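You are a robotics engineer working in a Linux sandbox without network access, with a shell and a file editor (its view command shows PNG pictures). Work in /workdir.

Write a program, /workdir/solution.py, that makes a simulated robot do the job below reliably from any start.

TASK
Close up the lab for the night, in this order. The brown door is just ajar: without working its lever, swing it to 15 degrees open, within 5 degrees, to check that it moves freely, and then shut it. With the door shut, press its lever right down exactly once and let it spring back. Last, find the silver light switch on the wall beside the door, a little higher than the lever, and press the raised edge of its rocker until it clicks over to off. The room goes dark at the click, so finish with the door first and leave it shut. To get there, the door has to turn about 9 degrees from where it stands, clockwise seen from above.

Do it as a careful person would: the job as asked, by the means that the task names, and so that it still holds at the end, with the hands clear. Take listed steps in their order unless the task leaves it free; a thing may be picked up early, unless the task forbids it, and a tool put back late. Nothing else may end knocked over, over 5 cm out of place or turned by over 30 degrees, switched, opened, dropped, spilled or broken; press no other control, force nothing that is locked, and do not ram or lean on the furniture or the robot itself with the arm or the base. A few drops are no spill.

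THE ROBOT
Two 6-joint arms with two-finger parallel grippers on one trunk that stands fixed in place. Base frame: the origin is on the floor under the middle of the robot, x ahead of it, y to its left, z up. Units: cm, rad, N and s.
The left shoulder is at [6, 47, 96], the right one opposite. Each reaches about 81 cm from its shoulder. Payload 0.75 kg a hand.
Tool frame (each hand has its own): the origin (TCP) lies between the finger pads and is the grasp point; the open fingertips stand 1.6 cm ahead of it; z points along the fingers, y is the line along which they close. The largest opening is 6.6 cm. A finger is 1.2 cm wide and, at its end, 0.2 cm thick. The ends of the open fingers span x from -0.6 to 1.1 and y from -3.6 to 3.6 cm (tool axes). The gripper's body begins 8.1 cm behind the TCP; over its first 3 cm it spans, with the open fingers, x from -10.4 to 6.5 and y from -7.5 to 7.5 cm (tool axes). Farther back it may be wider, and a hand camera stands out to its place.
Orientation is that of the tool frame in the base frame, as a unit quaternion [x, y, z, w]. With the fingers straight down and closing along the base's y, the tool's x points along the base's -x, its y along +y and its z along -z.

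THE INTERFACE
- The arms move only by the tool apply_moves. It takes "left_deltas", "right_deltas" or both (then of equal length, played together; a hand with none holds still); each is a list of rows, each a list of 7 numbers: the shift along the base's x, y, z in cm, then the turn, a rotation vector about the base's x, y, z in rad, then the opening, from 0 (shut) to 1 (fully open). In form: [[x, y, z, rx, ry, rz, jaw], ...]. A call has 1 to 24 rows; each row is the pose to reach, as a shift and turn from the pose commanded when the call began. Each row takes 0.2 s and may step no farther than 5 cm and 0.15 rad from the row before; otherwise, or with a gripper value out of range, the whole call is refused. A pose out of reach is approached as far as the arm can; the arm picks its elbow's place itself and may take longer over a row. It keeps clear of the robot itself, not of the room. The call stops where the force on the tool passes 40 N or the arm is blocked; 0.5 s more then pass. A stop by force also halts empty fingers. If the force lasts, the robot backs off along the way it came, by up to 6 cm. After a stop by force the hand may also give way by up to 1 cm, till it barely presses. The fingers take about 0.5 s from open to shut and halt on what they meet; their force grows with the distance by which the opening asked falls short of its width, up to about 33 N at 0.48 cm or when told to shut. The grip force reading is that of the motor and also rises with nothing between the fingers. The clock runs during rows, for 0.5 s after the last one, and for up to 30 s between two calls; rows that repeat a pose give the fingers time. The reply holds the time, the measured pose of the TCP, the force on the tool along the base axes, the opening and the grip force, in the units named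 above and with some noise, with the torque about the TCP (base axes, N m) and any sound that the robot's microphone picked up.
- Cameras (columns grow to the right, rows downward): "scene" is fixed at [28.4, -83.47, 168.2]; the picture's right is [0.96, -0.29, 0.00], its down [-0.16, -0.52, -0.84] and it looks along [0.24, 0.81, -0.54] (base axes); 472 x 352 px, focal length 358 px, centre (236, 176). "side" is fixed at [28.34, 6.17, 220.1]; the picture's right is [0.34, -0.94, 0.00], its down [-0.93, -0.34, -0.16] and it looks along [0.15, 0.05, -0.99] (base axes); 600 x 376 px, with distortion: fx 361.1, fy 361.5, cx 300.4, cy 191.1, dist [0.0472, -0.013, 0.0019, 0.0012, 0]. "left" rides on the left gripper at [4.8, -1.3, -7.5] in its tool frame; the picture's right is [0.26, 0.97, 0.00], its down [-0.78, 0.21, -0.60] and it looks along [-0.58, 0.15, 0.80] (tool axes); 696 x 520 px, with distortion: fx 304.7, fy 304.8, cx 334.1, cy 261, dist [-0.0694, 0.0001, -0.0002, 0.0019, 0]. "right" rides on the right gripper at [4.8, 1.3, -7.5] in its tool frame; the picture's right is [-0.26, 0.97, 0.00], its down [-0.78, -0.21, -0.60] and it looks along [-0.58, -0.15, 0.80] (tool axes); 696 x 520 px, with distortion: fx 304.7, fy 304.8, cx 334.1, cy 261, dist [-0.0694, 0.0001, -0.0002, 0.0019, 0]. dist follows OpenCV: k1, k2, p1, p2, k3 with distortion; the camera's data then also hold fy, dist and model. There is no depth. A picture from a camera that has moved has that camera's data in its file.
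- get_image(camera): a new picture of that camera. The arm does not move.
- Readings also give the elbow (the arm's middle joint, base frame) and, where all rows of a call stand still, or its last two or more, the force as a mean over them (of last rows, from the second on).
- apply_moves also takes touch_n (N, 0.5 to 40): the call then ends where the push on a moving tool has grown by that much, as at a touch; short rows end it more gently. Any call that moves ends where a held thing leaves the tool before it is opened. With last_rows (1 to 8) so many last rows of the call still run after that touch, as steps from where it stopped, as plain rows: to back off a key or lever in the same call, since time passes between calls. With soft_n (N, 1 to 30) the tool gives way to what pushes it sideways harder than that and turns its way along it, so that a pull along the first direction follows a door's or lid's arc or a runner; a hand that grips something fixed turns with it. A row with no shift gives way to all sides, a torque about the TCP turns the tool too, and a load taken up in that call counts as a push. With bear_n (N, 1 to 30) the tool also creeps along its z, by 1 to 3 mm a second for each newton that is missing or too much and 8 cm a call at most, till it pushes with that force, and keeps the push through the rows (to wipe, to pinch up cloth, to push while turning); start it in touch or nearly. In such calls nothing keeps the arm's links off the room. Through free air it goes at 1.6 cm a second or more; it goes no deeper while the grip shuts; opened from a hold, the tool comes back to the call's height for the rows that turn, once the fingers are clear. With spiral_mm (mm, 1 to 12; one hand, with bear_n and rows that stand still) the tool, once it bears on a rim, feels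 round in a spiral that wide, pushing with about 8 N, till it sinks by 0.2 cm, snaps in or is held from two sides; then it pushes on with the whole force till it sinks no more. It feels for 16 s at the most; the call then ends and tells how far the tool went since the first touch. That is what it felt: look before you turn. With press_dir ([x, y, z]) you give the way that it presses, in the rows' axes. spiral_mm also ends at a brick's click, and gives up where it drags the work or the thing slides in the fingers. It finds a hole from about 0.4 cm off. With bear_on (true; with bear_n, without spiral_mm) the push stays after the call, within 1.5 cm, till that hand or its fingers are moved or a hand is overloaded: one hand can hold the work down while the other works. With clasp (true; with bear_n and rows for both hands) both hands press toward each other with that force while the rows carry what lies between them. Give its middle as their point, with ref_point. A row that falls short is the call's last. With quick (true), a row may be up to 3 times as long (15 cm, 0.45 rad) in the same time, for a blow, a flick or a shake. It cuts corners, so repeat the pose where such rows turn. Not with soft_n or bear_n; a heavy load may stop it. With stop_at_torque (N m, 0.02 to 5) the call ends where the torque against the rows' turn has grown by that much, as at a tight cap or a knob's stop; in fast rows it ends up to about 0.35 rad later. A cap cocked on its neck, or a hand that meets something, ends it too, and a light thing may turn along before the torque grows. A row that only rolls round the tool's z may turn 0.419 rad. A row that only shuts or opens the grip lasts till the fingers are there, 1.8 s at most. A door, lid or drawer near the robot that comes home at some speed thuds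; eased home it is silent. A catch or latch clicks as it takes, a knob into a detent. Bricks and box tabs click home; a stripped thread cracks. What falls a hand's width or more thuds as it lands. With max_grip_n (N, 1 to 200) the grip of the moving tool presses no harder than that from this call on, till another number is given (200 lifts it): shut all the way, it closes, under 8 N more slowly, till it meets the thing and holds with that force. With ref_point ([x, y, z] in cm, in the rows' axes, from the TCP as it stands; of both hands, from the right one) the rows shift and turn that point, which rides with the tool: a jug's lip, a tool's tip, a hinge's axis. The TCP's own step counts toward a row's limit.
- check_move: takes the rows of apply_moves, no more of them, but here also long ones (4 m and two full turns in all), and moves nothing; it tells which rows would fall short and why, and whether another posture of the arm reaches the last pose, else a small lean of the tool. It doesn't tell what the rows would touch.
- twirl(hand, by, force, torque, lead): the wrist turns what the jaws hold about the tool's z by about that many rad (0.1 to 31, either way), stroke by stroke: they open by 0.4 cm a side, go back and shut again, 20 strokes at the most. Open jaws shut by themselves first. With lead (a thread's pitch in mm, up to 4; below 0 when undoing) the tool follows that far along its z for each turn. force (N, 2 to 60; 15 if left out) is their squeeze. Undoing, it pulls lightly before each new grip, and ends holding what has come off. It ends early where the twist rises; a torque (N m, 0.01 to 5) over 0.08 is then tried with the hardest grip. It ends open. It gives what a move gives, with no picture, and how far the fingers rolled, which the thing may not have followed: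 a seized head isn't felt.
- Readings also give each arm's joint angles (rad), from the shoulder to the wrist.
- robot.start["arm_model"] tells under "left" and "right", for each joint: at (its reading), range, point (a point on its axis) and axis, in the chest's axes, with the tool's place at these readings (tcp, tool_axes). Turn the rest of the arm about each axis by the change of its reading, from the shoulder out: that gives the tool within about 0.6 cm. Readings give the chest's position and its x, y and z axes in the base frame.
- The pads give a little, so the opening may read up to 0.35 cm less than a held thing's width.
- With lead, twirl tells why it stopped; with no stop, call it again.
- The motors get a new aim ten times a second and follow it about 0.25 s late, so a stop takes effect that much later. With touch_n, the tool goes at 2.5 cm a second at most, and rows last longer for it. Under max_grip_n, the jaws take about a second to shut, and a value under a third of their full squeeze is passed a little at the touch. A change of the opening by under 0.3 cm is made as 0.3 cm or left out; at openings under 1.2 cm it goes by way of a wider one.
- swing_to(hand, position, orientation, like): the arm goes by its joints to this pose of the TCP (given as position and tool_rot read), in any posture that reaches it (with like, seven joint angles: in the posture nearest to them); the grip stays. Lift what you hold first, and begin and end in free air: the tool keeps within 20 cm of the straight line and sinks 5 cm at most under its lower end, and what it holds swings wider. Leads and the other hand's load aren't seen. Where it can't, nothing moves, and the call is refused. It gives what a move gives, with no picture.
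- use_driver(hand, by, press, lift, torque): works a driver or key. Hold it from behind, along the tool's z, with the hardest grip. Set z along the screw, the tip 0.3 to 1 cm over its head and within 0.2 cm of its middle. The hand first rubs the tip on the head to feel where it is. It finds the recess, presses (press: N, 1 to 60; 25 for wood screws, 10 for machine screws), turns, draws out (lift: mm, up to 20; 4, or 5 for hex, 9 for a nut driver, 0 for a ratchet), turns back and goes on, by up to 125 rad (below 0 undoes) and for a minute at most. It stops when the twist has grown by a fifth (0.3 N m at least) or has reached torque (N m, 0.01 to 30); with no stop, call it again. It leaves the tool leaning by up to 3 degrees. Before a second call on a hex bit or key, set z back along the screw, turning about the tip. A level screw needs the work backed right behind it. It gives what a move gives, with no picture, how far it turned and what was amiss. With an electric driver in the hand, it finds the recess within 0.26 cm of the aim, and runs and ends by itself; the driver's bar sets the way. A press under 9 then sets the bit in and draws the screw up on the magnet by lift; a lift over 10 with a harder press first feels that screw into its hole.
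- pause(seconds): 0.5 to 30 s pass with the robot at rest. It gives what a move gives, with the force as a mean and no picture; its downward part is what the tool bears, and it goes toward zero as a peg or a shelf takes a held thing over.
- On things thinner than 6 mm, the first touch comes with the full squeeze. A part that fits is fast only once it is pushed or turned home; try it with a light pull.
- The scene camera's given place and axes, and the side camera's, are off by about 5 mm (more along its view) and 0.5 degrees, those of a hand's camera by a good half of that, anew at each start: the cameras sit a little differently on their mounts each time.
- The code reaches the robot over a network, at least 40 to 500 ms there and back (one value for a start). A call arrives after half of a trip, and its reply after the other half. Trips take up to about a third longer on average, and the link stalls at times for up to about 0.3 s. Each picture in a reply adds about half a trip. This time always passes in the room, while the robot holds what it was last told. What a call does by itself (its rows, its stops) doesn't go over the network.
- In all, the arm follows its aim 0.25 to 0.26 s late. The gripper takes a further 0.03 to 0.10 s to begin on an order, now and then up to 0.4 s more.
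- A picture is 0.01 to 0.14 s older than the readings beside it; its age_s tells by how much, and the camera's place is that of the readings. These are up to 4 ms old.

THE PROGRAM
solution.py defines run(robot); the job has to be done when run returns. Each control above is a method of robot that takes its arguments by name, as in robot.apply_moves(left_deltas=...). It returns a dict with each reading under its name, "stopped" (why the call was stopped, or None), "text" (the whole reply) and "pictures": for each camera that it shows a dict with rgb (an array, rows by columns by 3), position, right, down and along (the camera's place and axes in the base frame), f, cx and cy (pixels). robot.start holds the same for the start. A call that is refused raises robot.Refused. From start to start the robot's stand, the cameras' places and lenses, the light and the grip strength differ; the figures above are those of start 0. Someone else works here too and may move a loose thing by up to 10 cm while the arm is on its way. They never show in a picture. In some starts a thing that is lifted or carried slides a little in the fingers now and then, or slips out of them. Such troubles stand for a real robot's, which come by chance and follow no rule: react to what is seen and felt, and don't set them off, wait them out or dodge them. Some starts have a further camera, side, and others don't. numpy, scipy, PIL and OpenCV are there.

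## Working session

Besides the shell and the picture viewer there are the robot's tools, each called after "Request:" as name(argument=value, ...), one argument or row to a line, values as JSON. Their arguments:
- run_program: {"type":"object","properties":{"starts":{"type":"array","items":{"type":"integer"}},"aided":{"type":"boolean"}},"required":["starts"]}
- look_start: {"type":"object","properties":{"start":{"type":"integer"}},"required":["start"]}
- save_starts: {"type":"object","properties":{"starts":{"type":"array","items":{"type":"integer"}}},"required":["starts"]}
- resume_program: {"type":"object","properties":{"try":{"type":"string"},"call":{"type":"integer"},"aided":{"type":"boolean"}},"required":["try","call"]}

Start 0 reads:
time_s: 0.0
left_position: [30.04, 47.03, 115.8]
left_tool_rot: [0.001, 1.0, 0.0, -0.003]
left_ft_force: [-0.1, -0.7, -0.7]
left_torque: [-0.06, 0.0, -0.01]
left_gripper_width: 6.6
left_gripper_force: 0.0
left_joint angles: [0.0, -0.335, 0.0, 1.585, 0.0, 1.901, -0.003]
left_elbow: [1.71, 46.99, 126.29]
right_position: [30.0, -47.0, 115.81]
right_tool_rot: [0.002, 1.0, 0.0, -0.003]
right_ft_force: [0.4, 0.0, -0.5]
right_torque: [0.02, -0.05, 0.02]
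right_gripper_width: 6.6
right_gripper_force: 0.0
right_joint angles: [0.0, -0.337, 0.0, 1.585, 0.002, 1.901, 0.002]
right_elbow: [1.7, -47.0, 126.29]
chest position: [-0.03, -0.0, 96.01]
chest axes: [[1.0, 0.0, 0.0], [0.0, 1.0, 0.0], [0.0, 0.0, 1.0]]
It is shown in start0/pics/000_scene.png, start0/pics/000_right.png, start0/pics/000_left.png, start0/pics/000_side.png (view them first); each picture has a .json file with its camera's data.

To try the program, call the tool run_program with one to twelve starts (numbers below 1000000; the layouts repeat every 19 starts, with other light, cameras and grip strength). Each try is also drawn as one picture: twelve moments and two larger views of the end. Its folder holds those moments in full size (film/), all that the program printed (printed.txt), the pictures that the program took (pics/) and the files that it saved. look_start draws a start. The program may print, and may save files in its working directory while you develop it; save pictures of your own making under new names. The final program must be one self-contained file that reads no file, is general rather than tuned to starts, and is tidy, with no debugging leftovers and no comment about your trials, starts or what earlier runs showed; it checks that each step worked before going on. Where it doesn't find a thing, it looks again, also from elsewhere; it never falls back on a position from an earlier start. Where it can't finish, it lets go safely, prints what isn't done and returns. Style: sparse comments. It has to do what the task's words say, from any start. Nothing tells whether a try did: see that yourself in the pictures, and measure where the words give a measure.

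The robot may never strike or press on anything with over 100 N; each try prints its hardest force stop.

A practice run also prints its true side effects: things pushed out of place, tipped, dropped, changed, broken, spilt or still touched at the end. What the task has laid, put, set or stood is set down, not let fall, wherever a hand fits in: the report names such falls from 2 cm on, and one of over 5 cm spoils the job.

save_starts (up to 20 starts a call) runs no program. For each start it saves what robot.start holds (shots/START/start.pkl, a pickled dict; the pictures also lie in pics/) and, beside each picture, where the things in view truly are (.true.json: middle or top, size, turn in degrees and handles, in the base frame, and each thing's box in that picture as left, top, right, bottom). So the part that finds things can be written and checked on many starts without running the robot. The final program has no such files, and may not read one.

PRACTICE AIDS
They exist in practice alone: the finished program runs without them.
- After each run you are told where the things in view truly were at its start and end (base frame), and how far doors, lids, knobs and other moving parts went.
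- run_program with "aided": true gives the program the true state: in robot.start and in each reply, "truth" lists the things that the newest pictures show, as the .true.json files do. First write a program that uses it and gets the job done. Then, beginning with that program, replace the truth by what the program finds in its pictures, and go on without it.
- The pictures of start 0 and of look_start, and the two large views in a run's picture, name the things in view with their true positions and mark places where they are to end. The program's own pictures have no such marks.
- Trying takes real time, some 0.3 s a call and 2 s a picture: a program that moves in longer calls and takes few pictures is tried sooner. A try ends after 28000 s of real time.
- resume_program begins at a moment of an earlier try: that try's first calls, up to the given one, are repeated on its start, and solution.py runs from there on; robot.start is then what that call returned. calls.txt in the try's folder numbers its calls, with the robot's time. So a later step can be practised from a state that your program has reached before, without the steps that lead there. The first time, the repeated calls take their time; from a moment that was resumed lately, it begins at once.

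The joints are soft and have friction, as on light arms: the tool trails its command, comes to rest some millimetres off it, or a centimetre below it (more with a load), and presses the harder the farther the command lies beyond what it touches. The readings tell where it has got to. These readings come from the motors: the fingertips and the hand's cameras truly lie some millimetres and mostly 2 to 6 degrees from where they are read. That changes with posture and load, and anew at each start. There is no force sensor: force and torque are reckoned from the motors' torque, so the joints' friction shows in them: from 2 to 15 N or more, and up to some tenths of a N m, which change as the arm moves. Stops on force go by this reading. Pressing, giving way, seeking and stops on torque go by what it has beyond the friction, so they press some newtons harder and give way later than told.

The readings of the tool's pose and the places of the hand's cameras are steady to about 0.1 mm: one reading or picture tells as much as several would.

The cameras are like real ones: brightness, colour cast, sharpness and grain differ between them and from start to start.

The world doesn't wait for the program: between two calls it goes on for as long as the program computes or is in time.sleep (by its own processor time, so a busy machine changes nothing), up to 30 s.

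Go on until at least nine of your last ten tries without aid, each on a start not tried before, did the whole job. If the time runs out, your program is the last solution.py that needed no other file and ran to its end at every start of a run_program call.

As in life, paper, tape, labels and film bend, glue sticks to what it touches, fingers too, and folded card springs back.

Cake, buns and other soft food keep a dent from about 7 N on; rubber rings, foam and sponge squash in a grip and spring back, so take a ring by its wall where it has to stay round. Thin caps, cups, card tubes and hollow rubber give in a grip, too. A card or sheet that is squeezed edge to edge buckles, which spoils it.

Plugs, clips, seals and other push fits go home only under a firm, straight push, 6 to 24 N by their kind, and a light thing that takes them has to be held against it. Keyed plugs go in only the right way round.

```bash
cd /workdir; ls -laR . | head -60; cat start0/pics/*.json; nproc; python3 -V
```

```text
.:
total 16
drwxr-xr-x  4 agent agent 4096 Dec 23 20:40 .
drwxr-xr-x 22 root  root  4096 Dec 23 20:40 ..
drwxr-xr-x  2 agent agent 4096 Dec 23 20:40 pics
drwxr-xr-x  3 agent agent 4096 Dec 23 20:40 start0

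./pics:
total 8
drwxr-xr-x 2 agent agent 4096 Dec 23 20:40 .
drwxr-xr-x 4 agent agent 4096 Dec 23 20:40 ..

./start0:
total 12
drwxr-xr-x 3 agent agent 4096 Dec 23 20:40 .
drwxr-xr-x 4 agent agent 4096 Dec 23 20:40 ..
drwxr-xr-x 2 agent agent 4096 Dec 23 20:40 pics

./start0/pics:
total 1208
drwxr-xr-x 2 agent agent   4096 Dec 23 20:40 .
drwxr-xr-x 3 agent agent   4096 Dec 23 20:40 ..
-rw-r--r-- 1 agent agent    273 Jan  1  1970 000_left.json
-rw-r--r-- 1 agent agent 340595 Jan  1  1970 000_left.png
-rw-r--r-- 1 agent agent    277 Jan  1  1970 000_right.json
-rw-r--r-- 1 agent agent 392181 Jan  1  1970 000_right.png
-rw-r--r-- 1 agent agent    195 Jan  1  1970 000_scene.json
-rw-r--r-- 1 agent agent 226914 Jan  1  1970 000_scene.png
-rw-r--r-- 1 agent agent    268 Jan  1  1970 000_side.json
-rw-r--r-- 1 agent agent 244864 Jan  1  1970 000_side.png
{"position": [25.21, 45.78, 123.27], "right": [-0.255, 0.9669, 0.0032], "down": [0.7808, 0.204, 0.5906], "along": [0.5705, 0.1531, -0.8069], "f": 304.7, "cx": 334.1, "cy": 261.0, "fy": 304.8, "dist": [-0.0694, 0.0001, -0.0002, 0.0019, 0], "model": "radial", "age_s": 0.029}{"position": [25.33, -45.72, 123.21], "right": [0.2589, 0.9659, -0.0005], "down": [0.7803, -0.2087, 0.5895], "along": [0.5693, -0.153, -0.8077], "f": 304.7, "cx": 334.1, "cy": 261.0, "fy": 304.8, "dist": [-0.0694, 0.0001, -0.0002, 0.0019, 0], "model": "radial", "age_s": 0.046}{"position": [28.4, -83.47, 168.2], "right": [0.9581, -0.2866, 0.0], "down": [-0.1553, -0.5192, -0.8404], "along": [0.2408, 0.8052, -0.5419], "f": 357.7, "cx": 236.0, "cy": 176.0, "age_s": 0.037}{"position": [28.34, 6.17, 220.1], "right": [0.3406, -0.9402, 0.0], "down": [-0.928, -0.3361, -0.1608], "along": [0.1512, 0.0548, -0.987], "f": 361.1, "cx": 300.4, "cy": 191.1, "fy": 361.5, "dist":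 [0.0472, -0.013, 0.0019, 0.0012, 0], "model": "radial", "age_s": 0.06}2
Python 3.13.15
```

View /workdir/start0/pics/000_scene.png

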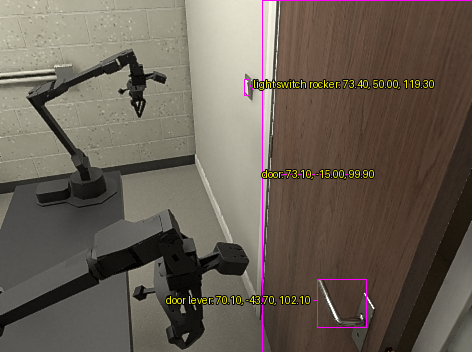

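View /workdir/start0/pics/000_right.png

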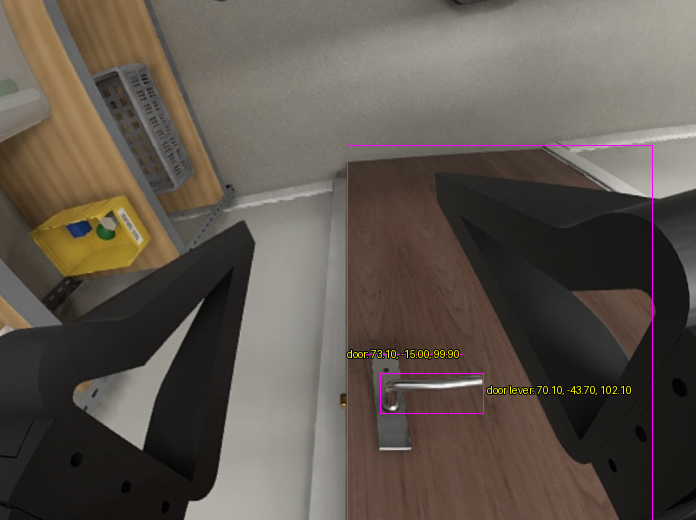

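View /workdir/start0/pics/000_left.png

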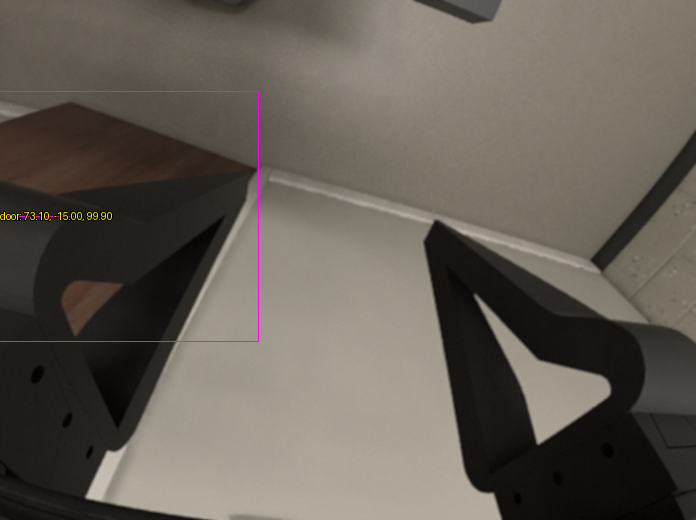

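View /workdir/start0/pics/000_side.png

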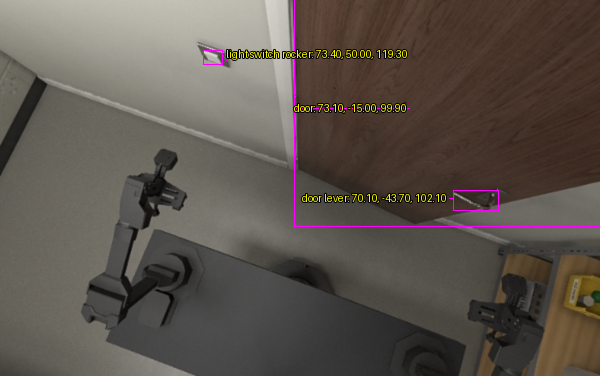

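Request:
save_starts(
  starts=[0,1,2,3,4,5,6,7,8,9,10,11,12,13,14,15,16,17,18],
)

```text
shots/0: start.pkl, pics/000_scene.true.json, pics/000_right.true.json, pics/000_left.true.json, pics/000_side.true.json
shots/1: start.pkl, pics/000_scene.true.json, pics/000_right.true.json, pics/000_left.true.json, pics/000_side.true.json
shots/2: start.pkl, pics/000_scene.true.json, pics/000_right.true.json, pics/000_left.true.json, pics/000_side.true.json
shots/3: start.pkl, pics/000_scene.true.json, pics/000_right.true.json, pics/000_left.true.json, pics/000_side.true.json
shots/4: start.pkl, pics/000_scene.true.json, pics/000_right.true.json, pics/000_left.true.json, pics/000_side.true.json
shots/5: start.pkl, pics/000_scene.true.json, pics/000_right.true.json, pics/000_left.true.json, pics/000_side.true.json
shots/6: start.pkl, pics/000_scene.true.json, pics/000_right.true.json, pics/000_left.true.json, pics/000_side.true.json
shots/7: start.pkl, pics/000_scene.true.json, pics/000_right.true.json, pics/000_left.true.json, pics/000_side.true.json
shots/8: start.pkl, pics/000_scene.true.json, pics/000_right.true.json, pics/000_left.true.json, pics/000_side.true.json
shots/9: start.pkl, pics/000_scene.true.json, pics/000_right.true.json, pics/000_left.true.json, pics/000_side.true.json
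shots/10: start.pkl, pics/000_scene.true.json, pics/000_right.true.json, pics/000_left.true.json, pics/000_side.true.json
shots/11: start.pkl, pics/000_scene.true.json, pics/000_right.true.json, pics/000_left.true.json, pics/000_side.true.json
shots/12: start.pkl, pics/000_scene.true.json, pics/000_right.true.json, pics/000_left.true.json, pics/000_side.true.json
shots/13: start.pkl, pics/000_scene.true.json, pics/000_right.true.json, pics/000_left.true.json, pics/000_side.true.json
shots/14: start.pkl, pics/000_scene.true.json, pics/000_right.true.json, pics/000_left.true.json, pics/000_side.true.json
shots/15: start.pkl, pics/000_scene.true.json, pics/000_right.true.json, pics/000_left.true.json, pics/000_side.true.json
shots/16: start.pkl, pics/000_scene.true.json, pics/000_right.true.json, pics/000_left.true.json, pics/000_side.true.json
shots/17: start.pkl, pics/000_scene.true.json, pics/000_right.true.json, pics/000_left.true.json, pics/000_side.true.json
shots/18: start.pkl, pics/000_scene.true.json, pics/000_right.true.json, pics/000_left.true.json, pics/000_side.true.json
```

```bash
cd /workdir; ls shots/0 shots/0/pics; cat shots/0/pics/*.true.json; python3 -c "
import pickle
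d=pickle.load(open('shots/0/start.pkl','rb'))
for k,v in d.items():
    if k=='pictures':
        for c,p in v.items(): print(c,{a:(b if a!='rgb' else b.shape) for a,b in p.items()})
    else: print(k,repr(v))
"
```

```text
shots/0:
pics
start.pkl

shots/0/pics:
000_left.json
000_left.png
000_left.true.json
000_right.json
000_right.png
000_right.true.json
000_scene.json
000_scene.png
000_scene.true.json
000_side.json
000_side.png
000_side.true.json
{"time_s": 0.0, "things": [{"name": "door", "centre": [73.1, -15.0, 99.9], "handles": [[62.3, -41.3, 97.8]], "moves": "turns", "axis": [0.0, 0.0, -1.0], "pivot": [74.8, 24.2, 100.0], "now": 6.0, "shut_open": [0.0, 100.0], "box": [-99, 91, 258, 341]}, {"name": "door lever", "centre": [70.1, -43.7, 102.1], "handles": [[62.6, -39.9, 102.2]], "moves": "turns", "axis": [-0.99, 0.1, 0.0], "pivot": [67.7, -47.4, 102.0], "now": -0.0, "shut_open": [0.0, 40.0]}, {"name": "light switch rocker", "centre": [73.4, 50.0, 119.3], "handles": [[73.4, 50.0, 117.3]], "moves": "turns", "axis": [0.0, -1.0, 0.0], "pivot": [73.5, 50.0, 119.3], "now": 7.0, "shut_open": [-7.0, 7.0]}]}{"time_s": 0.0, "things": [{"name": "door", "centre": [73.1, -15.0, 99.9], "handles": [[62.3, -41.3, 97.8]], "moves": "turns", "axis": [0.0, 0.0, -1.0], "pivot": [74.8, 24.2, 100.0], "now": 6.0, "shut_open": [0.0, 100.0], "box": [347, 145, 652, 559]}, {"name": "door lever", "centre": [70.1, -43.7, 102.1], "handles": [[62.6, -39.9, 102.2]], "moves": "turns", "axis": [-0.99, 0.1, 0.0], "pivot": [67.7, -47.4, 102.0], "now": -0.0, "shut_open": [0.0, 40.0], "box": [380, 373, 483, 413]}, {"name": "light switch rocker", "centre": [73.4, 50.0, 119.3], "handles": [[73.4, 50.0, 117.3]], "moves": "turns", "axis": [0.0, -1.0, 0.0], "pivot": [73.5, 50.0, 119.3], "now": 7.0, "shut_open":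 [-7.0, 7.0]}]}{"time_s": 0.0, "things": [{"name": "door", "centre": [73.1, -15.0, 99.9], "handles": [[62.3, -41.3, 97.8]], "moves": "turns", "axis": [0.0, 0.0, -1.0], "pivot": [74.8, 24.2, 100.0], "now": 6.0, "shut_open": [0.0, 100.0], "box": [262, 0, 472, 352]}, {"name": "door lever", "centre": [70.1, -43.7, 102.1], "handles": [[62.6, -39.9, 102.2]], "moves": "turns", "axis": [-0.99, 0.1, 0.0], "pivot": [67.7, -47.4, 102.0], "now": -0.0, "shut_open": [0.0, 40.0], "box": [317, 279, 366, 327]}, {"name": "light switch rocker", "centre": [73.4, 50.0, 119.3], "handles": [[73.4, 50.0, 117.3]], "moves": "turns", "axis": [0.0, -1.0, 0.0], "pivot": [73.5, 50.0, 119.3], "now": 7.0, "shut_open": [-7.0, 7.0], "box": [244, 79, 249, 95]}]}{"time_s": 0.0, "things": [{"name": "door", "centre": [73.1, -15.0, 99.9], "handles": [[62.3, -41.3, 97.8]], "moves": "turns", "axis": [0.0, 0.0, -1.0], "pivot": [74.8, 24.2, 100.0], "now": 6.0, "shut_open": [0.0, 100.0], "box": [294, -5, 615, 226]}, {"name": "door lever", "centre": [70.1, -43.7, 102.1], "handles": [[62.6, -39.9, 102.2]], "moves": "turns", "axis": [-0.99, 0.1, 0.0], "pivot": [67.7, -47.4, 102.0], "now": -0.0, "shut_open": [0.0, 40.0], "box": [453, 190, 498, 210]}, {"name": "light switch rocker", "centre": [73.4, 50.0, 119.3], "handles": [[73.4, 50.0, 117.3]], "moves": "turns", "axis": [0.0, -1.0, 0.0], "pivot": [73.5, 50.0, 119.3], "now": 7.0, "shut_open": [-7.0, 7.0], "box": [203, 50, 222, 64]}]}stopped None
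text 'time_s: 0.0\nleft_position: [30.04, 47.03, 115.8]\nleft_tool_rot: [0.001, 1.0, 0.0, -0.003]\nleft_ft_force: [-0.1, -0.7, -0.7]\nleft_torque: [-0.06, 0.0, -0.01]\nleft_gripper_width: 6.6\nleft_gripper_force: 0.0\nleft_joint angles: [0.0, -0.335, 0.0, 1.585, 0.0, 1.901, -0.003]\nleft_elbow: [1.71, 46.99, 126.29]\nright_position: [30.0, -47.0, 115.81]\nright_tool_rot: [0.002, 1.0, 0.0, -0.003]\nright_ft_force: [0.4, 0.0, -0.5]\nright_torque: [0.02, -0.05, 0.02]\nright_gripper_width: 6.6\nright_gripper_force: 0.0\nright_joint angles: [0.0, -0.337, 0.0, 1.585, 0.002, 1.901, 0.002]\nright_elbow: [1.7, -47.0, 126.29]\nchest position: [-0.03, -0.0, 96.01]\nchest axes: [[1.0, 0.0, 0.0], [0.0, 1.0, 0.0], [0.0, 0.0, 1.0]]'
time_s 0.0
left_position [30.04, 47.03, 115.8]
left_tool_rot [0.001, 1.0, 0.0, -0.003]
left_ft_force [-0.1, -0.7, -0.7]
left_torque [-0.06, 0.0, -0.01]
left_gripper_width 6.6
left_gripper_force 0.0
left_joint angles [0.0, -0.335, 0.0, 1.585, 0.0, 1.901, -0.003]
left_elbow [1.71, 46.99, 126.29]
right_position [30.0, -47.0, 115.81]
right_tool_rot [0.002, 1.0, 0.0, -0.003]
right_ft_force [0.4, 0.0, -0.5]
right_torque [0.02, -0.05, 0.02]
right_gripper_width 6.6
right_gripper_force 0.0
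right_joint angles [0.0, -0.337, 0.0, 1.585, 0.002, 1.901, 0.002]
right_elbow [1.7, -47.0, 126.29]
chest position [-0.03, -0.0, 96.01]
chest axes [[1.0, 0.0, 0.0], [0.0, 1.0, 0.0], [0.0, 0.0, 1.0]]
scene {'position': array([ 28.4 , -83.47, 168.2 ]), 'right': array([ 0.9581, -0.2866,  0.    ]), 'down': array([-0.1553, -0.5192, -0.8404]), 'along': array([ 0.2408,  0.8052, -0.5419]), 'f': 357.7, 'cx': 236.0, 'cy': 176.0, 'age_s': 0.037, 'rgb': (352, 472, 3)}
right {'position': array([ 25.33, -45.72, 123.21]), 'right': array([ 2.589e-01,  9.659e-01, -5.000e-04]), 'down': array([ 0.7803, -0.2087,  0.5895]), 'along': array([ 0.5693, -0.153 , -0.8077]), 'f': 304.7, 'cx': 334.1, 'cy': 261.0, 'fy': 304.8, 'dist': array([-0.0694,  0.0001, -0.0002,  0.0019,  0.    ]), 'model': 'radial', 'age_s': 0.046, 'rgb': (520, 696, 3)}
left {'position': array([ 25.21,  45.78, 123.27]), 'right': array([-0.255 ,  0.9669,  0.0032]), 'down': array([0.7808, 0.204 , 0.5906]), 'along': array([ 0.5705,  0.1531, -0.8069]), 'f': 304.7, 'cx': 334.1, 'cy': 261.0, 'fy': 304.8, 'dist': array([-0.0694,  0.0001, -0.0002,  0.0019,  0.    ]), 'model': 'radial', 'age_s': 0.029, 'rgb': (520, 696, 3)}
side {'position': array([ 28.34,   6.17, 220.1 ]), 'right': array([ 0.3406, -0.9402,  0.    ]), 'down': array([-0.928 , -0.3361, -0.1608]), 'along': array([ 0.1512,  0.0548, -0.987 ]), 'f': 361.1, 'cx': 300.4, 'cy': 191.1, 'fy': 361.5, 'dist': array([ 0.0472, -0.013 ,  0.0019,  0.0012,  0.    ]), 'model': 'radial', 'age_s': 0.06, 'rgb': (376, 600, 3)}
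arm_model {'left': {'at': [-0.00087, -0.33563, 0.0, 1.58441, -0.00035, 1.90084, -0.00314], 'range': [[-3.05433, 3.05433], [-1.81514, 1.22173], [0.0, 0.0], [0.03491, 3.10669], [-3.05433, 3.05433], [-1.8326, 2.19911], [-3.05433, 3.05433]], 'point': [[6.0, 47.0, -4.81], [6.0, 47.0, 0.0], [6.0, 47.0, 0.0], [1.74, 47.0, 30.29], [20.71, 47.01, 36.62], [30.2, 47.02, 39.78], [30.11, 47.02, 29.31]], 'axis': [[0.0, 0.0, -1.0], [-0.0008, 1.0, 0.0], [0.0, 0.0, 0.0], [-0.0008, 1.0, 0.0], [-0.9486, -0.0008, -0.3165], [-0.0009, 1.0, 0.0004], [0.008, -0.0003, 1.0]], 'slides': [False, False, False, False, False, False, False], 'tcp': [30.05, 47.03, 19.81], 'tool_axes': [[-1.0, 0.0014, 0.0072], [0.0014, 1.0, 0.0003], [-0.0072, 0.0003, -1.0]]}, 'right': {'at': [-0.00052, -0.33615, 0.0, 1.58493, 0.00087, 1.90136, 0.00227], 'range': [[-3.05433, 3.05433], [-1.81514, 1.22173], [0.0, 0.0], [0.03491, 3.10669], [-3.05433, 3.05433], [-1.8326, 2.19911], [-3.05433, 3.05433]], 'point': [[6.0, -47.0, -4.81], [6.0, -47.0, 0.0], [6.0, -47.0, 0.0], [1.73, -47.0, 30.29], [20.7, -47.01, 36.62], [30.19, -47.01, 39.78], [30.1, -47.01, 29.31]], 'axis': [[0.0, 0.0, 1.0], [0.0006, 1.0, 0.0], [0.0, 0.0, 0.0], [0.0006, 1.0, 0.0], [0.9486, -0.0006, 0.3165], [0.0003, 1.0, 0.0009], [-0.0085, 0.0009, -1.0]], 'slides': [False, False, False, False, False, False, False], 'tcp': [30.02, -47.0, 19.81], 'tool_axes': [[-1.0, 0.0033, 0.0077], [0.0033, 1.0, 0.0009], [-0.0077, 0.0009, -1.0]]}}
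```

```bash
cd /workdir; python3 -c "
import pickle,json,glob
for s in range(19):
    d=pickle.load(open(f'shots/{s}/start.pkl','rb'))
    T={}
    for f in glob.glob(f'shots/{s}/pics/*.true.json'):
        j=json.load(open(f))
        for t in (j if isinstance(j,list) else j.get('things',[])):
            T[t['name']]=t
    print(s,d['left_position'],d['right_position'],d['chest position'],[(c,p['position'],p['rgb'].shape) for c,p in d['pictures'].items() if c in('scene','side')])
    for n,t in T.items(): print('    ',{k:v for k,v in t.items() if k!='box'})
"
```

```text
0 [30.04, 47.03, 115.8] [30.0, -47.0, 115.81] [-0.03, -0.0, 96.01] [('scene', array([ 28.4 , -83.47, 168.2 ]), (352, 472, 3)), ('side', array([ 28.34,   6.17, 220.1 ]), (376, 600, 3))]
     {'name': 'door', 'centre': [73.1, -15.0, 99.9], 'handles': [[62.3, -41.3, 97.8]], 'moves': 'turns', 'axis': [0.0, 0.0, -1.0], 'pivot': [74.8, 24.2, 100.0], 'now': 6.0, 'shut_open': [0.0, 100.0]}
     {'name': 'door lever', 'centre': [70.1, -43.7, 102.1], 'handles': [[62.6, -39.9, 102.2]], 'moves': 'turns', 'axis': [-0.99, 0.1, 0.0], 'pivot': [67.7, -47.4, 102.0], 'now': -0.0, 'shut_open': [0.0, 40.0]}
     {'name': 'light switch rocker', 'centre': [73.4, 50.0, 119.3], 'handles': [[73.4, 50.0, 117.3]], 'moves': 'turns', 'axis': [0.0, -1.0, 0.0], 'pivot': [73.5, 50.0, 119.3], 'now': 7.0, 'shut_open': [-7.0, 7.0]}
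1 [30.04, 46.96, 115.86] [30.06, -47.01, 115.83] [-0.01, 0.01, 95.98] [('scene', array([  5.56, -83.46, 171.57]), (352, 472, 3)), ('side', array([  3.56,  -6.8 , 215.21]), (376, 600, 3))]
     {'name': 'door', 'centre': [73.1, -25.0, 99.9], 'handles': [[62.3, -51.3, 97.8]], 'moves': 'turns', 'axis': [0.0, 0.0, -1.0], 'pivot': [74.8, 14.2, 100.0], 'now': 6.0, 'shut_open': [0.0, 100.0]}
     {'name': 'door lever', 'centre': [70.1, -53.7, 102.1], 'handles': [[62.6, -49.9, 102.2]], 'moves': 'turns', 'axis': [-0.99, 0.1, 0.0], 'pivot': [67.7, -57.4, 102.0], 'now': -0.0, 'shut_open': [0.0, 40.0]}
     {'name': 'light switch rocker', 'centre': [73.4, 40.0, 119.3], 'handles': [[73.4, 40.0, 117.3]], 'moves': 'turns', 'axis': [0.0, -1.0, 0.0], 'pivot': [73.5, 40.0, 119.3], 'now': 7.0, 'shut_open': [-7.0, 7.0]}
2 [30.04, 46.98, 115.79] [30.05, -47.0, 115.81] [0.01, -0.01, 96.0] [('scene', array([  9.29, -70.41, 184.83]), (352, 472, 3)), ('side', array([  7.58,  -3.07, 216.35]), (376, 600, 3))]
     {'name': 'door', 'centre': [73.1, -20.0, 99.9], 'handles': [[62.3, -46.3, 97.8]], 'moves': 'turns', 'axis': [0.0, 0.0, -1.0], 'pivot': [74.8, 19.2, 100.0], 'now': 6.0, 'shut_open': [0.0, 100.0]}
     {'name': 'door lever', 'centre': [70.1, -48.7, 102.1], 'handles': [[62.6, -44.9, 102.2]], 'moves': 'turns', 'axis': [-0.99, 0.1, 0.0], 'pivot': [67.7, -52.4, 102.0], 'now': -0.0, 'shut_open': [0.0, 40.0]}
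     {'name': 'light switch rocker', 'centre': [73.4, 45.0, 119.3], 'handles': [[73.4, 45.0, 117.3]], 'moves': 'turns', 'axis': [0.0, -1.0, 0.0], 'pivot': [73.5, 45.0, 119.3], 'now': 7.0, 'shut_open': [-7.0, 7.0]}
3 [30.02, 46.98, 115.74] [30.03, -46.96, 115.82] [0.0, 0.01, 95.99] [('scene', array([-13.86, -46.2 , 185.44]), (352, 472, 3)), ('side', array([ 22.59,  10.29, 218.85]), (376, 600, 3))]
     {'name': 'door', 'centre': [73.1, -15.0, 99.9], 'handles': [[62.3, -41.3, 97.8]], 'moves': 'turns', 'axis': [0.0, 0.0, -1.0], 'pivot': [74.8, 24.2, 100.0], 'now': 6.0, 'shut_open': [0.0, 100.0]}
     {'name': 'door lever', 'centre': [70.1, -43.7, 102.1], 'handles': [[62.6, -39.9, 102.2]], 'moves': 'turns', 'axis': [-0.99, 0.1, 0.0], 'pivot': [67.7, -47.4, 102.0], 'now': -0.0, 'shut_open': [0.0, 40.0]}
     {'name': 'light switch rocker', 'centre': [73.4, 50.0, 119.3], 'handles': [[73.4, 50.0, 117.3]], 'moves': 'turns', 'axis': [0.0, -1.0, 0.0], 'pivot': [73.5, 50.0, 119.3], 'now': 7.0, 'shut_open': [-7.0, 7.0]}
4 [30.03, 47.06, 115.8] [30.06, -47.01, 115.76] [0.01, 0.01, 95.99] [('scene', array([ 15.65, -70.48, 192.79]), (352, 472, 3)), ('side', array([ 19.84,  18.81, 218.75]), (376, 600, 3))]
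     {'name': 'door', 'centre': [73.1, -25.0, 99.9], 'handles': [[62.3, -51.3, 97.8]], 'moves': 'turns', 'axis': [0.0, 0.0, -1.0], 'pivot': [74.8, 14.2, 100.0], 'now': 6.0, 'shut_open': [0.0, 100.0]}
     {'name': 'door lever', 'centre': [70.1, -53.7, 102.1], 'handles': [[62.6, -49.9, 102.2]], 'moves': 'turns', 'axis': [-0.99, 0.1, 0.0], 'pivot': [67.7, -57.4, 102.0], 'now': -0.0, 'shut_open': [0.0, 40.0]}
     {'name': 'light switch rocker', 'centre': [73.4, 40.0, 119.3], 'handles': [[73.4, 40.0, 117.3]], 'moves': 'turns', 'axis': [0.0, -1.0, 0.0], 'pivot': [73.5, 40.0, 119.3], 'now': 7.0, 'shut_open': [-7.0, 7.0]}
5 [30.02, 46.98, 115.8] [30.05, -46.97, 115.83] [-0.0, -0.01, 95.98] [('scene', array([-67.65, -95.94, 217.78]), (352, 472, 3)), ('side', array([  8.99,   7.8 , 216.85]), (376, 600, 3))]
     {'name': 'door', 'centre': [73.1, -20.0, 99.9], 'handles': [[62.3, -46.3, 97.8]], 'moves': 'turns', 'axis': [0.0, 0.0, -1.0], 'pivot': [74.8, 19.2, 100.0], 'now': 6.0, 'shut_open': [0.0, 100.0]}
     {'name': 'door lever', 'centre': [70.1, -48.7, 102.1], 'handles': [[62.6, -44.9, 102.2]], 'moves': 'turns', 'axis': [-0.99, 0.1, 0.0], 'pivot': [67.7, -52.4, 102.0], 'now': -0.0, 'shut_open': [0.0, 40.0]}
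     {'name': 'light switch rocker', 'centre': [73.4, 45.0, 119.3], 'handles': [[73.4, 45.0, 117.3]], 'moves': 'turns', 'axis': [0.0, -1.0, 0.0], 'pivot': [73.5, 45.0, 119.3], 'now': 7.0, 'shut_open': [-7.0, 7.0]}
6 [30.07, 47.0, 115.83] [30.06, -47.06, 115.83] [-0.0, 0.0, 96.01] [('scene', array([ 35.83, -84.19, 168.85]), (352, 472, 3)), ('side', array([ 14.3 ,  19.82, 215.6 ]), (376, 600, 3))]
     {'name': 'door', 'centre': [73.1, -15.0, 99.9], 'handles': [[62.3, -41.3, 97.8]], 'moves': 'turns', 'axis': [0.0, 0.0, -1.0], 'pivot': [74.8, 24.2, 100.0], 'now': 6.0, 'shut_open': [0.0, 100.0]}
     {'name': 'door lever', 'centre': [70.1, -43.7, 102.1], 'handles': [[62.6, -39.9, 102.2]], 'moves': 'turns', 'axis': [-0.99, 0.1, 0.0], 'pivot': [67.7, -47.4, 102.0], 'now': -0.0, 'shut_open': [0.0, 40.0]}
     {'name': 'light switch rocker', 'centre': [73.4, 50.0, 119.3], 'handles': [[73.4, 50.0, 117.3]], 'moves': 'turns', 'axis': [0.0, -1.0, 0.0], 'pivot': [73.5, 50.0, 119.3], 'now': 7.0, 'shut_open': [-7.0, 7.0]}
7 [30.07, 47.02, 115.8] [30.03, -46.97, 115.85] [0.0, 0.01, 96.0] [('scene', array([-26.88, -97.93, 190.46]), (352, 472, 3)), ('side', array([ 12.97, -22.2 , 216.89]), (376, 600, 3))]
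     {'name': 'door', 'centre': [73.1, -25.0, 99.9], 'handles': [[62.3, -51.3, 97.8]], 'moves': 'turns', 'axis': [0.0, 0.0, -1.0], 'pivot': [74.8, 14.2, 100.0], 'now': 6.0, 'shut_open': [0.0, 100.0]}
     {'name': 'door lever', 'centre': [70.1, -53.7, 102.1], 'handles': [[62.6, -49.9, 102.2]], 'moves': 'turns', 'axis': [-0.99, 0.1, 0.0], 'pivot': [67.7, -57.4, 102.0], 'now': -0.0, 'shut_open': [0.0, 40.0]}
     {'name': 'light switch rocker', 'centre': [73.4, 40.0, 119.3], 'handles': [[73.4, 40.0, 117.3]], 'moves': 'turns', 'axis': [0.0, -1.0, 0.0], 'pivot': [73.5, 40.0, 119.3], 'now': 7.0, 'shut_open': [-7.0, 7.0]}
8 [30.0, 47.02, 115.79] [30.02, -47.02, 115.83] [-0.0, -0.02, 96.01] [('scene', array([ 14.57, -77.77, 178.64]), (352, 472, 3)), ('side', array([ 15.55,  22.46, 217.11]), (376, 600, 3))]
     {'name': 'door', 'centre': [73.1, -20.0, 99.9], 'handles': [[62.3, -46.3, 97.8]], 'moves': 'turns', 'axis': [0.0, 0.0, -1.0], 'pivot': [74.8, 19.2, 100.0], 'now': 6.0, 'shut_open': [0.0, 100.0]}
     {'name': 'door lever', 'centre': [70.1, -48.7, 102.1], 'handles': [[62.6, -44.9, 102.2]], 'moves': 'turns', 'axis': [-0.99, 0.1, 0.0], 'pivot': [67.7, -52.4, 102.0], 'now': -0.0, 'shut_open': [0.0, 40.0]}
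     {'name': 'light switch rocker', 'centre': [73.4, 45.0, 119.3], 'handles': [[73.4, 45.0, 117.3]], 'moves': 'turns', 'axis': [0.0, -1.0, 0.0], 'pivot': [73.5, 45.0, 119.3], 'now': 7.0, 'shut_open': [-7.0, 7.0]}
9 [30.03, 46.98, 115.79] [30.05, -47.04, 115.82] [-0.01, -0.01, 96.02] [('scene', array([-55.43, -67.53, 190.04]), (352, 472, 3)), ('side', array([  4.7 ,   3.33, 215.66]), (376, 600, 3))]
     {'name': 'door', 'centre': [73.1, -25.0, 99.9], 'handles': [[62.3, -51.3, 97.8]], 'moves': 'turns', 'axis': [0.0, 0.0, -1.0], 'pivot': [74.8, 14.2, 100.0], 'now': 6.0, 'shut_open': [0.0, 100.0]}
     {'name': 'door lever', 'centre': [70.1, -53.7, 102.1], 'handles': [[62.6, -49.9, 102.2]], 'moves': 'turns', 'axis': [-0.99, 0.1, 0.0], 'pivot': [67.7, -57.4, 102.0], 'now': -0.0, 'shut_open': [0.0, 40.0]}
     {'name': 'light switch rocker', 'centre': [73.4, 40.0, 119.3], 'handles': [[73.4, 40.0, 117.3]], 'moves': 'turns', 'axis': [0.0, -1.0, 0.0], 'pivot': [73.5, 40.0, 119.3], 'now': 7.0, 'shut_open': [-7.0, 7.0]}
10 [30.04, 47.03, 115.76] [30.05, -47.02, 115.81] [-0.01, -0.0, 95.98] [('scene', array([-89.18, -79.95, 204.35]), (352, 472, 3)), ('side', array([ 10.66,  17.  , 216.48]), (376, 600, 3))]
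     {'name': 'door', 'centre': [73.1, -20.0, 99.9], 'handles': [[62.3, -46.3, 97.8]], 'moves': 'turns', 'axis': [0.0, 0.0, -1.0], 'pivot': [74.8, 19.2, 100.0], 'now': 6.0, 'shut_open': [0.0, 100.0]}
     {'name': 'door lever', 'centre': [70.1, -48.7, 102.1], 'handles': [[62.6, -44.9, 102.2]], 'moves': 'turns', 'axis': [-0.99, 0.1, 0.0], 'pivot': [67.7, -52.4, 102.0], 'now': -0.0, 'shut_open': [0.0, 40.0]}
     {'name': 'light switch rocker', 'centre': [73.4, 45.0, 119.3], 'handles': [[73.4, 45.0, 117.3]], 'moves': 'turns', 'axis': [0.0, -1.0, 0.0], 'pivot': [73.5, 45.0, 119.3], 'now': 7.0, 'shut_open': [-7.0, 7.0]}
11 [30.05, 47.05, 115.81] [30.03, -46.99, 115.82] [-0.0, -0.01, 95.99] [('scene', array([-13.06, -80.07, 215.28]), (352, 472, 3)), ('side', array([ 18.87, -17.44, 218.26]), (376, 600, 3))]
     {'name': 'door', 'centre': [73.1, -20.0, 99.9], 'handles': [[62.3, -46.3, 97.8]], 'moves': 'turns', 'axis': [0.0, 0.0, -1.0], 'pivot': [74.8, 19.2, 100.0], 'now': 6.0, 'shut_open': [0.0, 100.0]}
     {'name': 'door lever', 'centre': [70.1, -48.7, 102.1], 'handles': [[62.6, -44.9, 102.2]], 'moves': 'turns', 'axis': [-0.99, 0.1, 0.0], 'pivot': [67.7, -52.4, 102.0], 'now': -0.0, 'shut_open': [0.0, 40.0]}
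     {'name': 'light switch rocker', 'centre': [73.4, 45.0, 119.3], 'handles': [[73.4, 45.0, 117.3]], 'moves': 'turns', 'axis': [0.0, -1.0, 0.0], 'pivot': [73.5, 45.0, 119.3], 'now': 7.0, 'shut_open': [-7.0, 7.0]}
12 [30.04, 47.05, 115.77] [30.09, -46.94, 115.79] [-0.0, -0.01, 96.01] [('scene', array([ -9.03, -35.38, 199.92]), (352, 472, 3)), ('side', array([ 23.24,  29.03, 217.56]), (376, 600, 3))]
     {'name': 'door', 'centre': [73.1, -20.0, 99.9], 'handles': [[62.3, -46.3, 97.8]], 'moves': 'turns', 'axis': [0.0, 0.0, -1.0], 'pivot': [74.8, 19.2, 100.0], 'now': 6.0, 'shut_open': [0.0, 100.0]}
     {'name': 'door lever', 'centre': [70.1, -48.7, 102.1], 'handles': [[62.6, -44.9, 102.2]], 'moves': 'turns', 'axis': [-0.99, 0.1, 0.0], 'pivot': [67.7, -52.4, 102.0], 'now': -0.0, 'shut_open': [0.0, 40.0]}
     {'name': 'light switch rocker', 'centre': [73.4, 45.0, 119.3], 'handles': [[73.4, 45.0, 117.3]], 'moves': 'turns', 'axis': [0.0, -1.0, 0.0], 'pivot': [73.5, 45.0, 119.3], 'now': 7.0, 'shut_open': [-7.0, 7.0]}
13 [30.06, 47.04, 115.8] [30.07, -46.95, 115.83] [0.0, -0.0, 96.01] [('scene', array([-11.63, -35.26, 198.14]), (352, 472, 3)), ('side', array([ 23.  ,  31.03, 216.92]), (376, 600, 3))]
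     {'name': 'door', 'centre': [73.1, -20.0, 99.9], 'handles': [[62.3, -46.3, 97.8]], 'moves': 'turns', 'axis': [0.0, 0.0, -1.0], 'pivot': [74.8, 19.2, 100.0], 'now': 6.0, 'shut_open': [0.0, 100.0]}
     {'name': 'door lever', 'centre': [70.1, -48.7, 102.1], 'handles': [[62.6, -44.9, 102.2]], 'moves': 'turns', 'axis': [-0.99, 0.1, 0.0], 'pivot': [67.7, -52.4, 102.0], 'now': -0.0, 'shut_open': [0.0, 40.0]}
     {'name': 'light switch rocker', 'centre': [73.4, 45.0, 119.3], 'handles': [[73.4, 45.0, 117.3]], 'moves': 'turns', 'axis': [0.0, -1.0, 0.0], 'pivot': [73.5, 45.0, 119.3], 'now': 7.0, 'shut_open': [-7.0, 7.0]}
14 [30.02, 46.98, 115.84] [30.04, -46.97, 115.84] [-0.0, 0.0, 95.99] [('scene', array([ 21.84,  71.09, 193.63]), (352, 472, 3)), ('side', array([ 15.24,   7.93, 218.96]), (376, 600, 3))]
     {'name': 'door', 'centre': [73.1, -20.0, 99.9], 'handles': [[62.3, -46.3, 97.8]], 'moves': 'turns', 'axis': [0.0, 0.0, -1.0], 'pivot': [74.8, 19.2, 100.0], 'now': 6.0, 'shut_open': [0.0, 100.0]}
     {'name': 'door lever', 'centre': [70.1, -48.7, 102.1], 'handles': [[62.6, -44.9, 102.2]], 'moves': 'turns', 'axis': [-0.99, 0.1, 0.0], 'pivot': [67.7, -52.4, 102.0], 'now': -0.0, 'shut_open': [0.0, 40.0]}
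     {'name': 'light switch rocker', 'centre': [73.4, 45.0, 119.3], 'handles': [[73.4, 45.0, 117.3]], 'moves': 'turns', 'axis': [0.0, -1.0, 0.0], 'pivot': [73.5, 45.0, 119.3], 'now': 7.0, 'shut_open': [-7.0, 7.0]}
15 [29.99, 47.02, 115.83] [30.03, -47.03, 115.81] [-0.01, 0.01, 96.01] [('scene', array([ 29.91, -79.13, 182.68]), (352, 472, 3)), ('side', array([ 21.96,   3.58, 220.92]), (376, 600, 3))]
     {'name': 'door', 'centre': [73.1, -20.0, 99.9], 'handles': [[62.3, -46.3, 97.8]], 'moves': 'turns', 'axis': [0.0, 0.0, -1.0], 'pivot': [74.8, 19.2, 100.0], 'now': 6.0, 'shut_open': [0.0, 100.0]}
     {'name': 'door lever', 'centre': [70.1, -48.7, 102.1], 'handles': [[62.6, -44.9, 102.2]], 'moves': 'turns', 'axis': [-0.99, 0.1, 0.0], 'pivot': [67.7, -52.4, 102.0], 'now': -0.0, 'shut_open': [0.0, 40.0]}
     {'name': 'light switch rocker', 'centre': [73.4, 45.0, 119.3], 'handles': [[73.4, 45.0, 117.3]], 'moves': 'turns', 'axis': [0.0, -1.0, 0.0], 'pivot': [73.5, 45.0, 119.3], 'now': 7.0, 'shut_open': [-7.0, 7.0]}
16 [30.05, 47.01, 115.76] [30.07, -47.01, 115.8] [0.02, -0.0, 96.01] [('scene', array([-22.61, -44.65, 231.46]), (352, 472, 3)), ('side', array([ 24.53,  26.92, 218.4 ]), (376, 600, 3))]
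     {'name': 'door', 'centre': [73.1, -20.0, 99.9], 'handles': [[62.3, -46.3, 97.8]], 'moves': 'turns', 'axis': [0.0, 0.0, -1.0], 'pivot': [74.8, 19.2, 100.0], 'now': 6.0, 'shut_open': [0.0, 100.0]}
     {'name': 'door lever', 'centre': [70.1, -48.7, 102.1], 'handles': [[62.6, -44.9, 102.2]], 'moves': 'turns', 'axis': [-0.99, 0.1, 0.0], 'pivot': [67.7, -52.4, 102.0], 'now': -0.0, 'shut_open': [0.0, 40.0]}
     {'name': 'light switch rocker', 'centre': [73.4, 45.0, 119.3], 'handles': [[73.4, 45.0, 117.3]], 'moves': 'turns', 'axis': [0.0, -1.0, 0.0], 'pivot': [73.5, 45.0, 119.3], 'now': 7.0, 'shut_open': [-7.0, 7.0]}
17 [30.07, 47.07, 115.77] [30.05, -46.96, 115.84] [-0.0, 0.01, 96.0] [('scene', array([-84.93, -85.9 , 205.02]), (352, 472, 3)), ('side', array([ 17.64,  22.18, 217.78]), (376, 600, 3))]
     {'name': 'door', 'centre': [73.1, -20.0, 99.9], 'handles': [[62.3, -46.3, 97.8]], 'moves': 'turns', 'axis': [0.0, 0.0, -1.0], 'pivot': [74.8, 19.2, 100.0], 'now': 6.0, 'shut_open': [0.0, 100.0]}
     {'name': 'door lever', 'centre': [70.1, -48.7, 102.1], 'handles': [[62.6, -44.9, 102.2]], 'moves': 'turns', 'axis': [-0.99, 0.1, 0.0], 'pivot': [67.7, -52.4, 102.0], 'now': -0.0, 'shut_open': [0.0, 40.0]}
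     {'name': 'light switch rocker', 'centre': [73.4, 45.0, 119.3], 'handles': [[73.4, 45.0, 117.3]], 'moves': 'turns', 'axis': [0.0, -1.0, 0.0], 'pivot': [73.5, 45.0, 119.3], 'now': 7.0, 'shut_open': [-7.0, 7.0]}
18 [30.03, 47.02, 115.85] [30.03, -47.03, 115.82] [-0.02, -0.01, 96.01] [('scene', array([ 17.54, -82.81, 172.78]), (352, 472, 3)), ('side', array([ 20.34, -26.26, 216.5 ]), (376, 600, 3))]
     {'name': 'door', 'centre': [73.1, -20.0, 99.9], 'handles': [[62.3, -46.3, 97.8]], 'moves': 'turns', 'axis': [0.0, 0.0, -1.0], 'pivot': [74.8, 19.2, 100.0], 'now': 6.0, 'shut_open': [0.0, 100.0]}
     {'name': 'door lever', 'centre': [70.1, -48.7, 102.1], 'handles': [[62.6, -44.9, 102.2]], 'moves': 'turns', 'axis': [-0.99, 0.1, 0.0], 'pivot': [67.7, -52.4, 102.0], 'now': -0.0, 'shut_open': [0.0, 40.0]}
     {'name': 'light switch rocker', 'centre': [73.4, 45.0, 119.3], 'handles': [[73.4, 45.0, 117.3]], 'moves': 'turns', 'axis': [0.0, -1.0, 0.0], 'pivot': [73.5, 45.0, 119.3], 'now': 7.0, 'shut_open': [-7.0, 7.0]}
```

```bash
cd /workdir; mkdir -p scratch; cat > scratch/mont.py <<'E'
import pickle,numpy as np,cv2,sys
for cam,sc in(('scene',0.8),('side',0.66),('right',0.55),('left',0.55)):
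    ims=[]
    for s in range(19):
        d=pickle.load(open(f'shots/{s}/start.pkl','rb'))
        im=d['pictures'][cam]['rgb'][:,:,::-1].copy()
        im=cv2.resize(im,None,fx=sc,fy=sc,interpolation=cv2.INTER_AREA)
        cv2.putText(im,str(s),(5,20),0,0.7,(0,255,255),2)
        ims.append(im)
    ims.append(ims[0]*0)
    cv2.imwrite(f'scratch/m_{cam}.png',np.vstack([np.hstack(ims[i*5:i*5+5]) for i in range(4)]))
E
python3 scratch/mont.py
```

```text
(no output)
```

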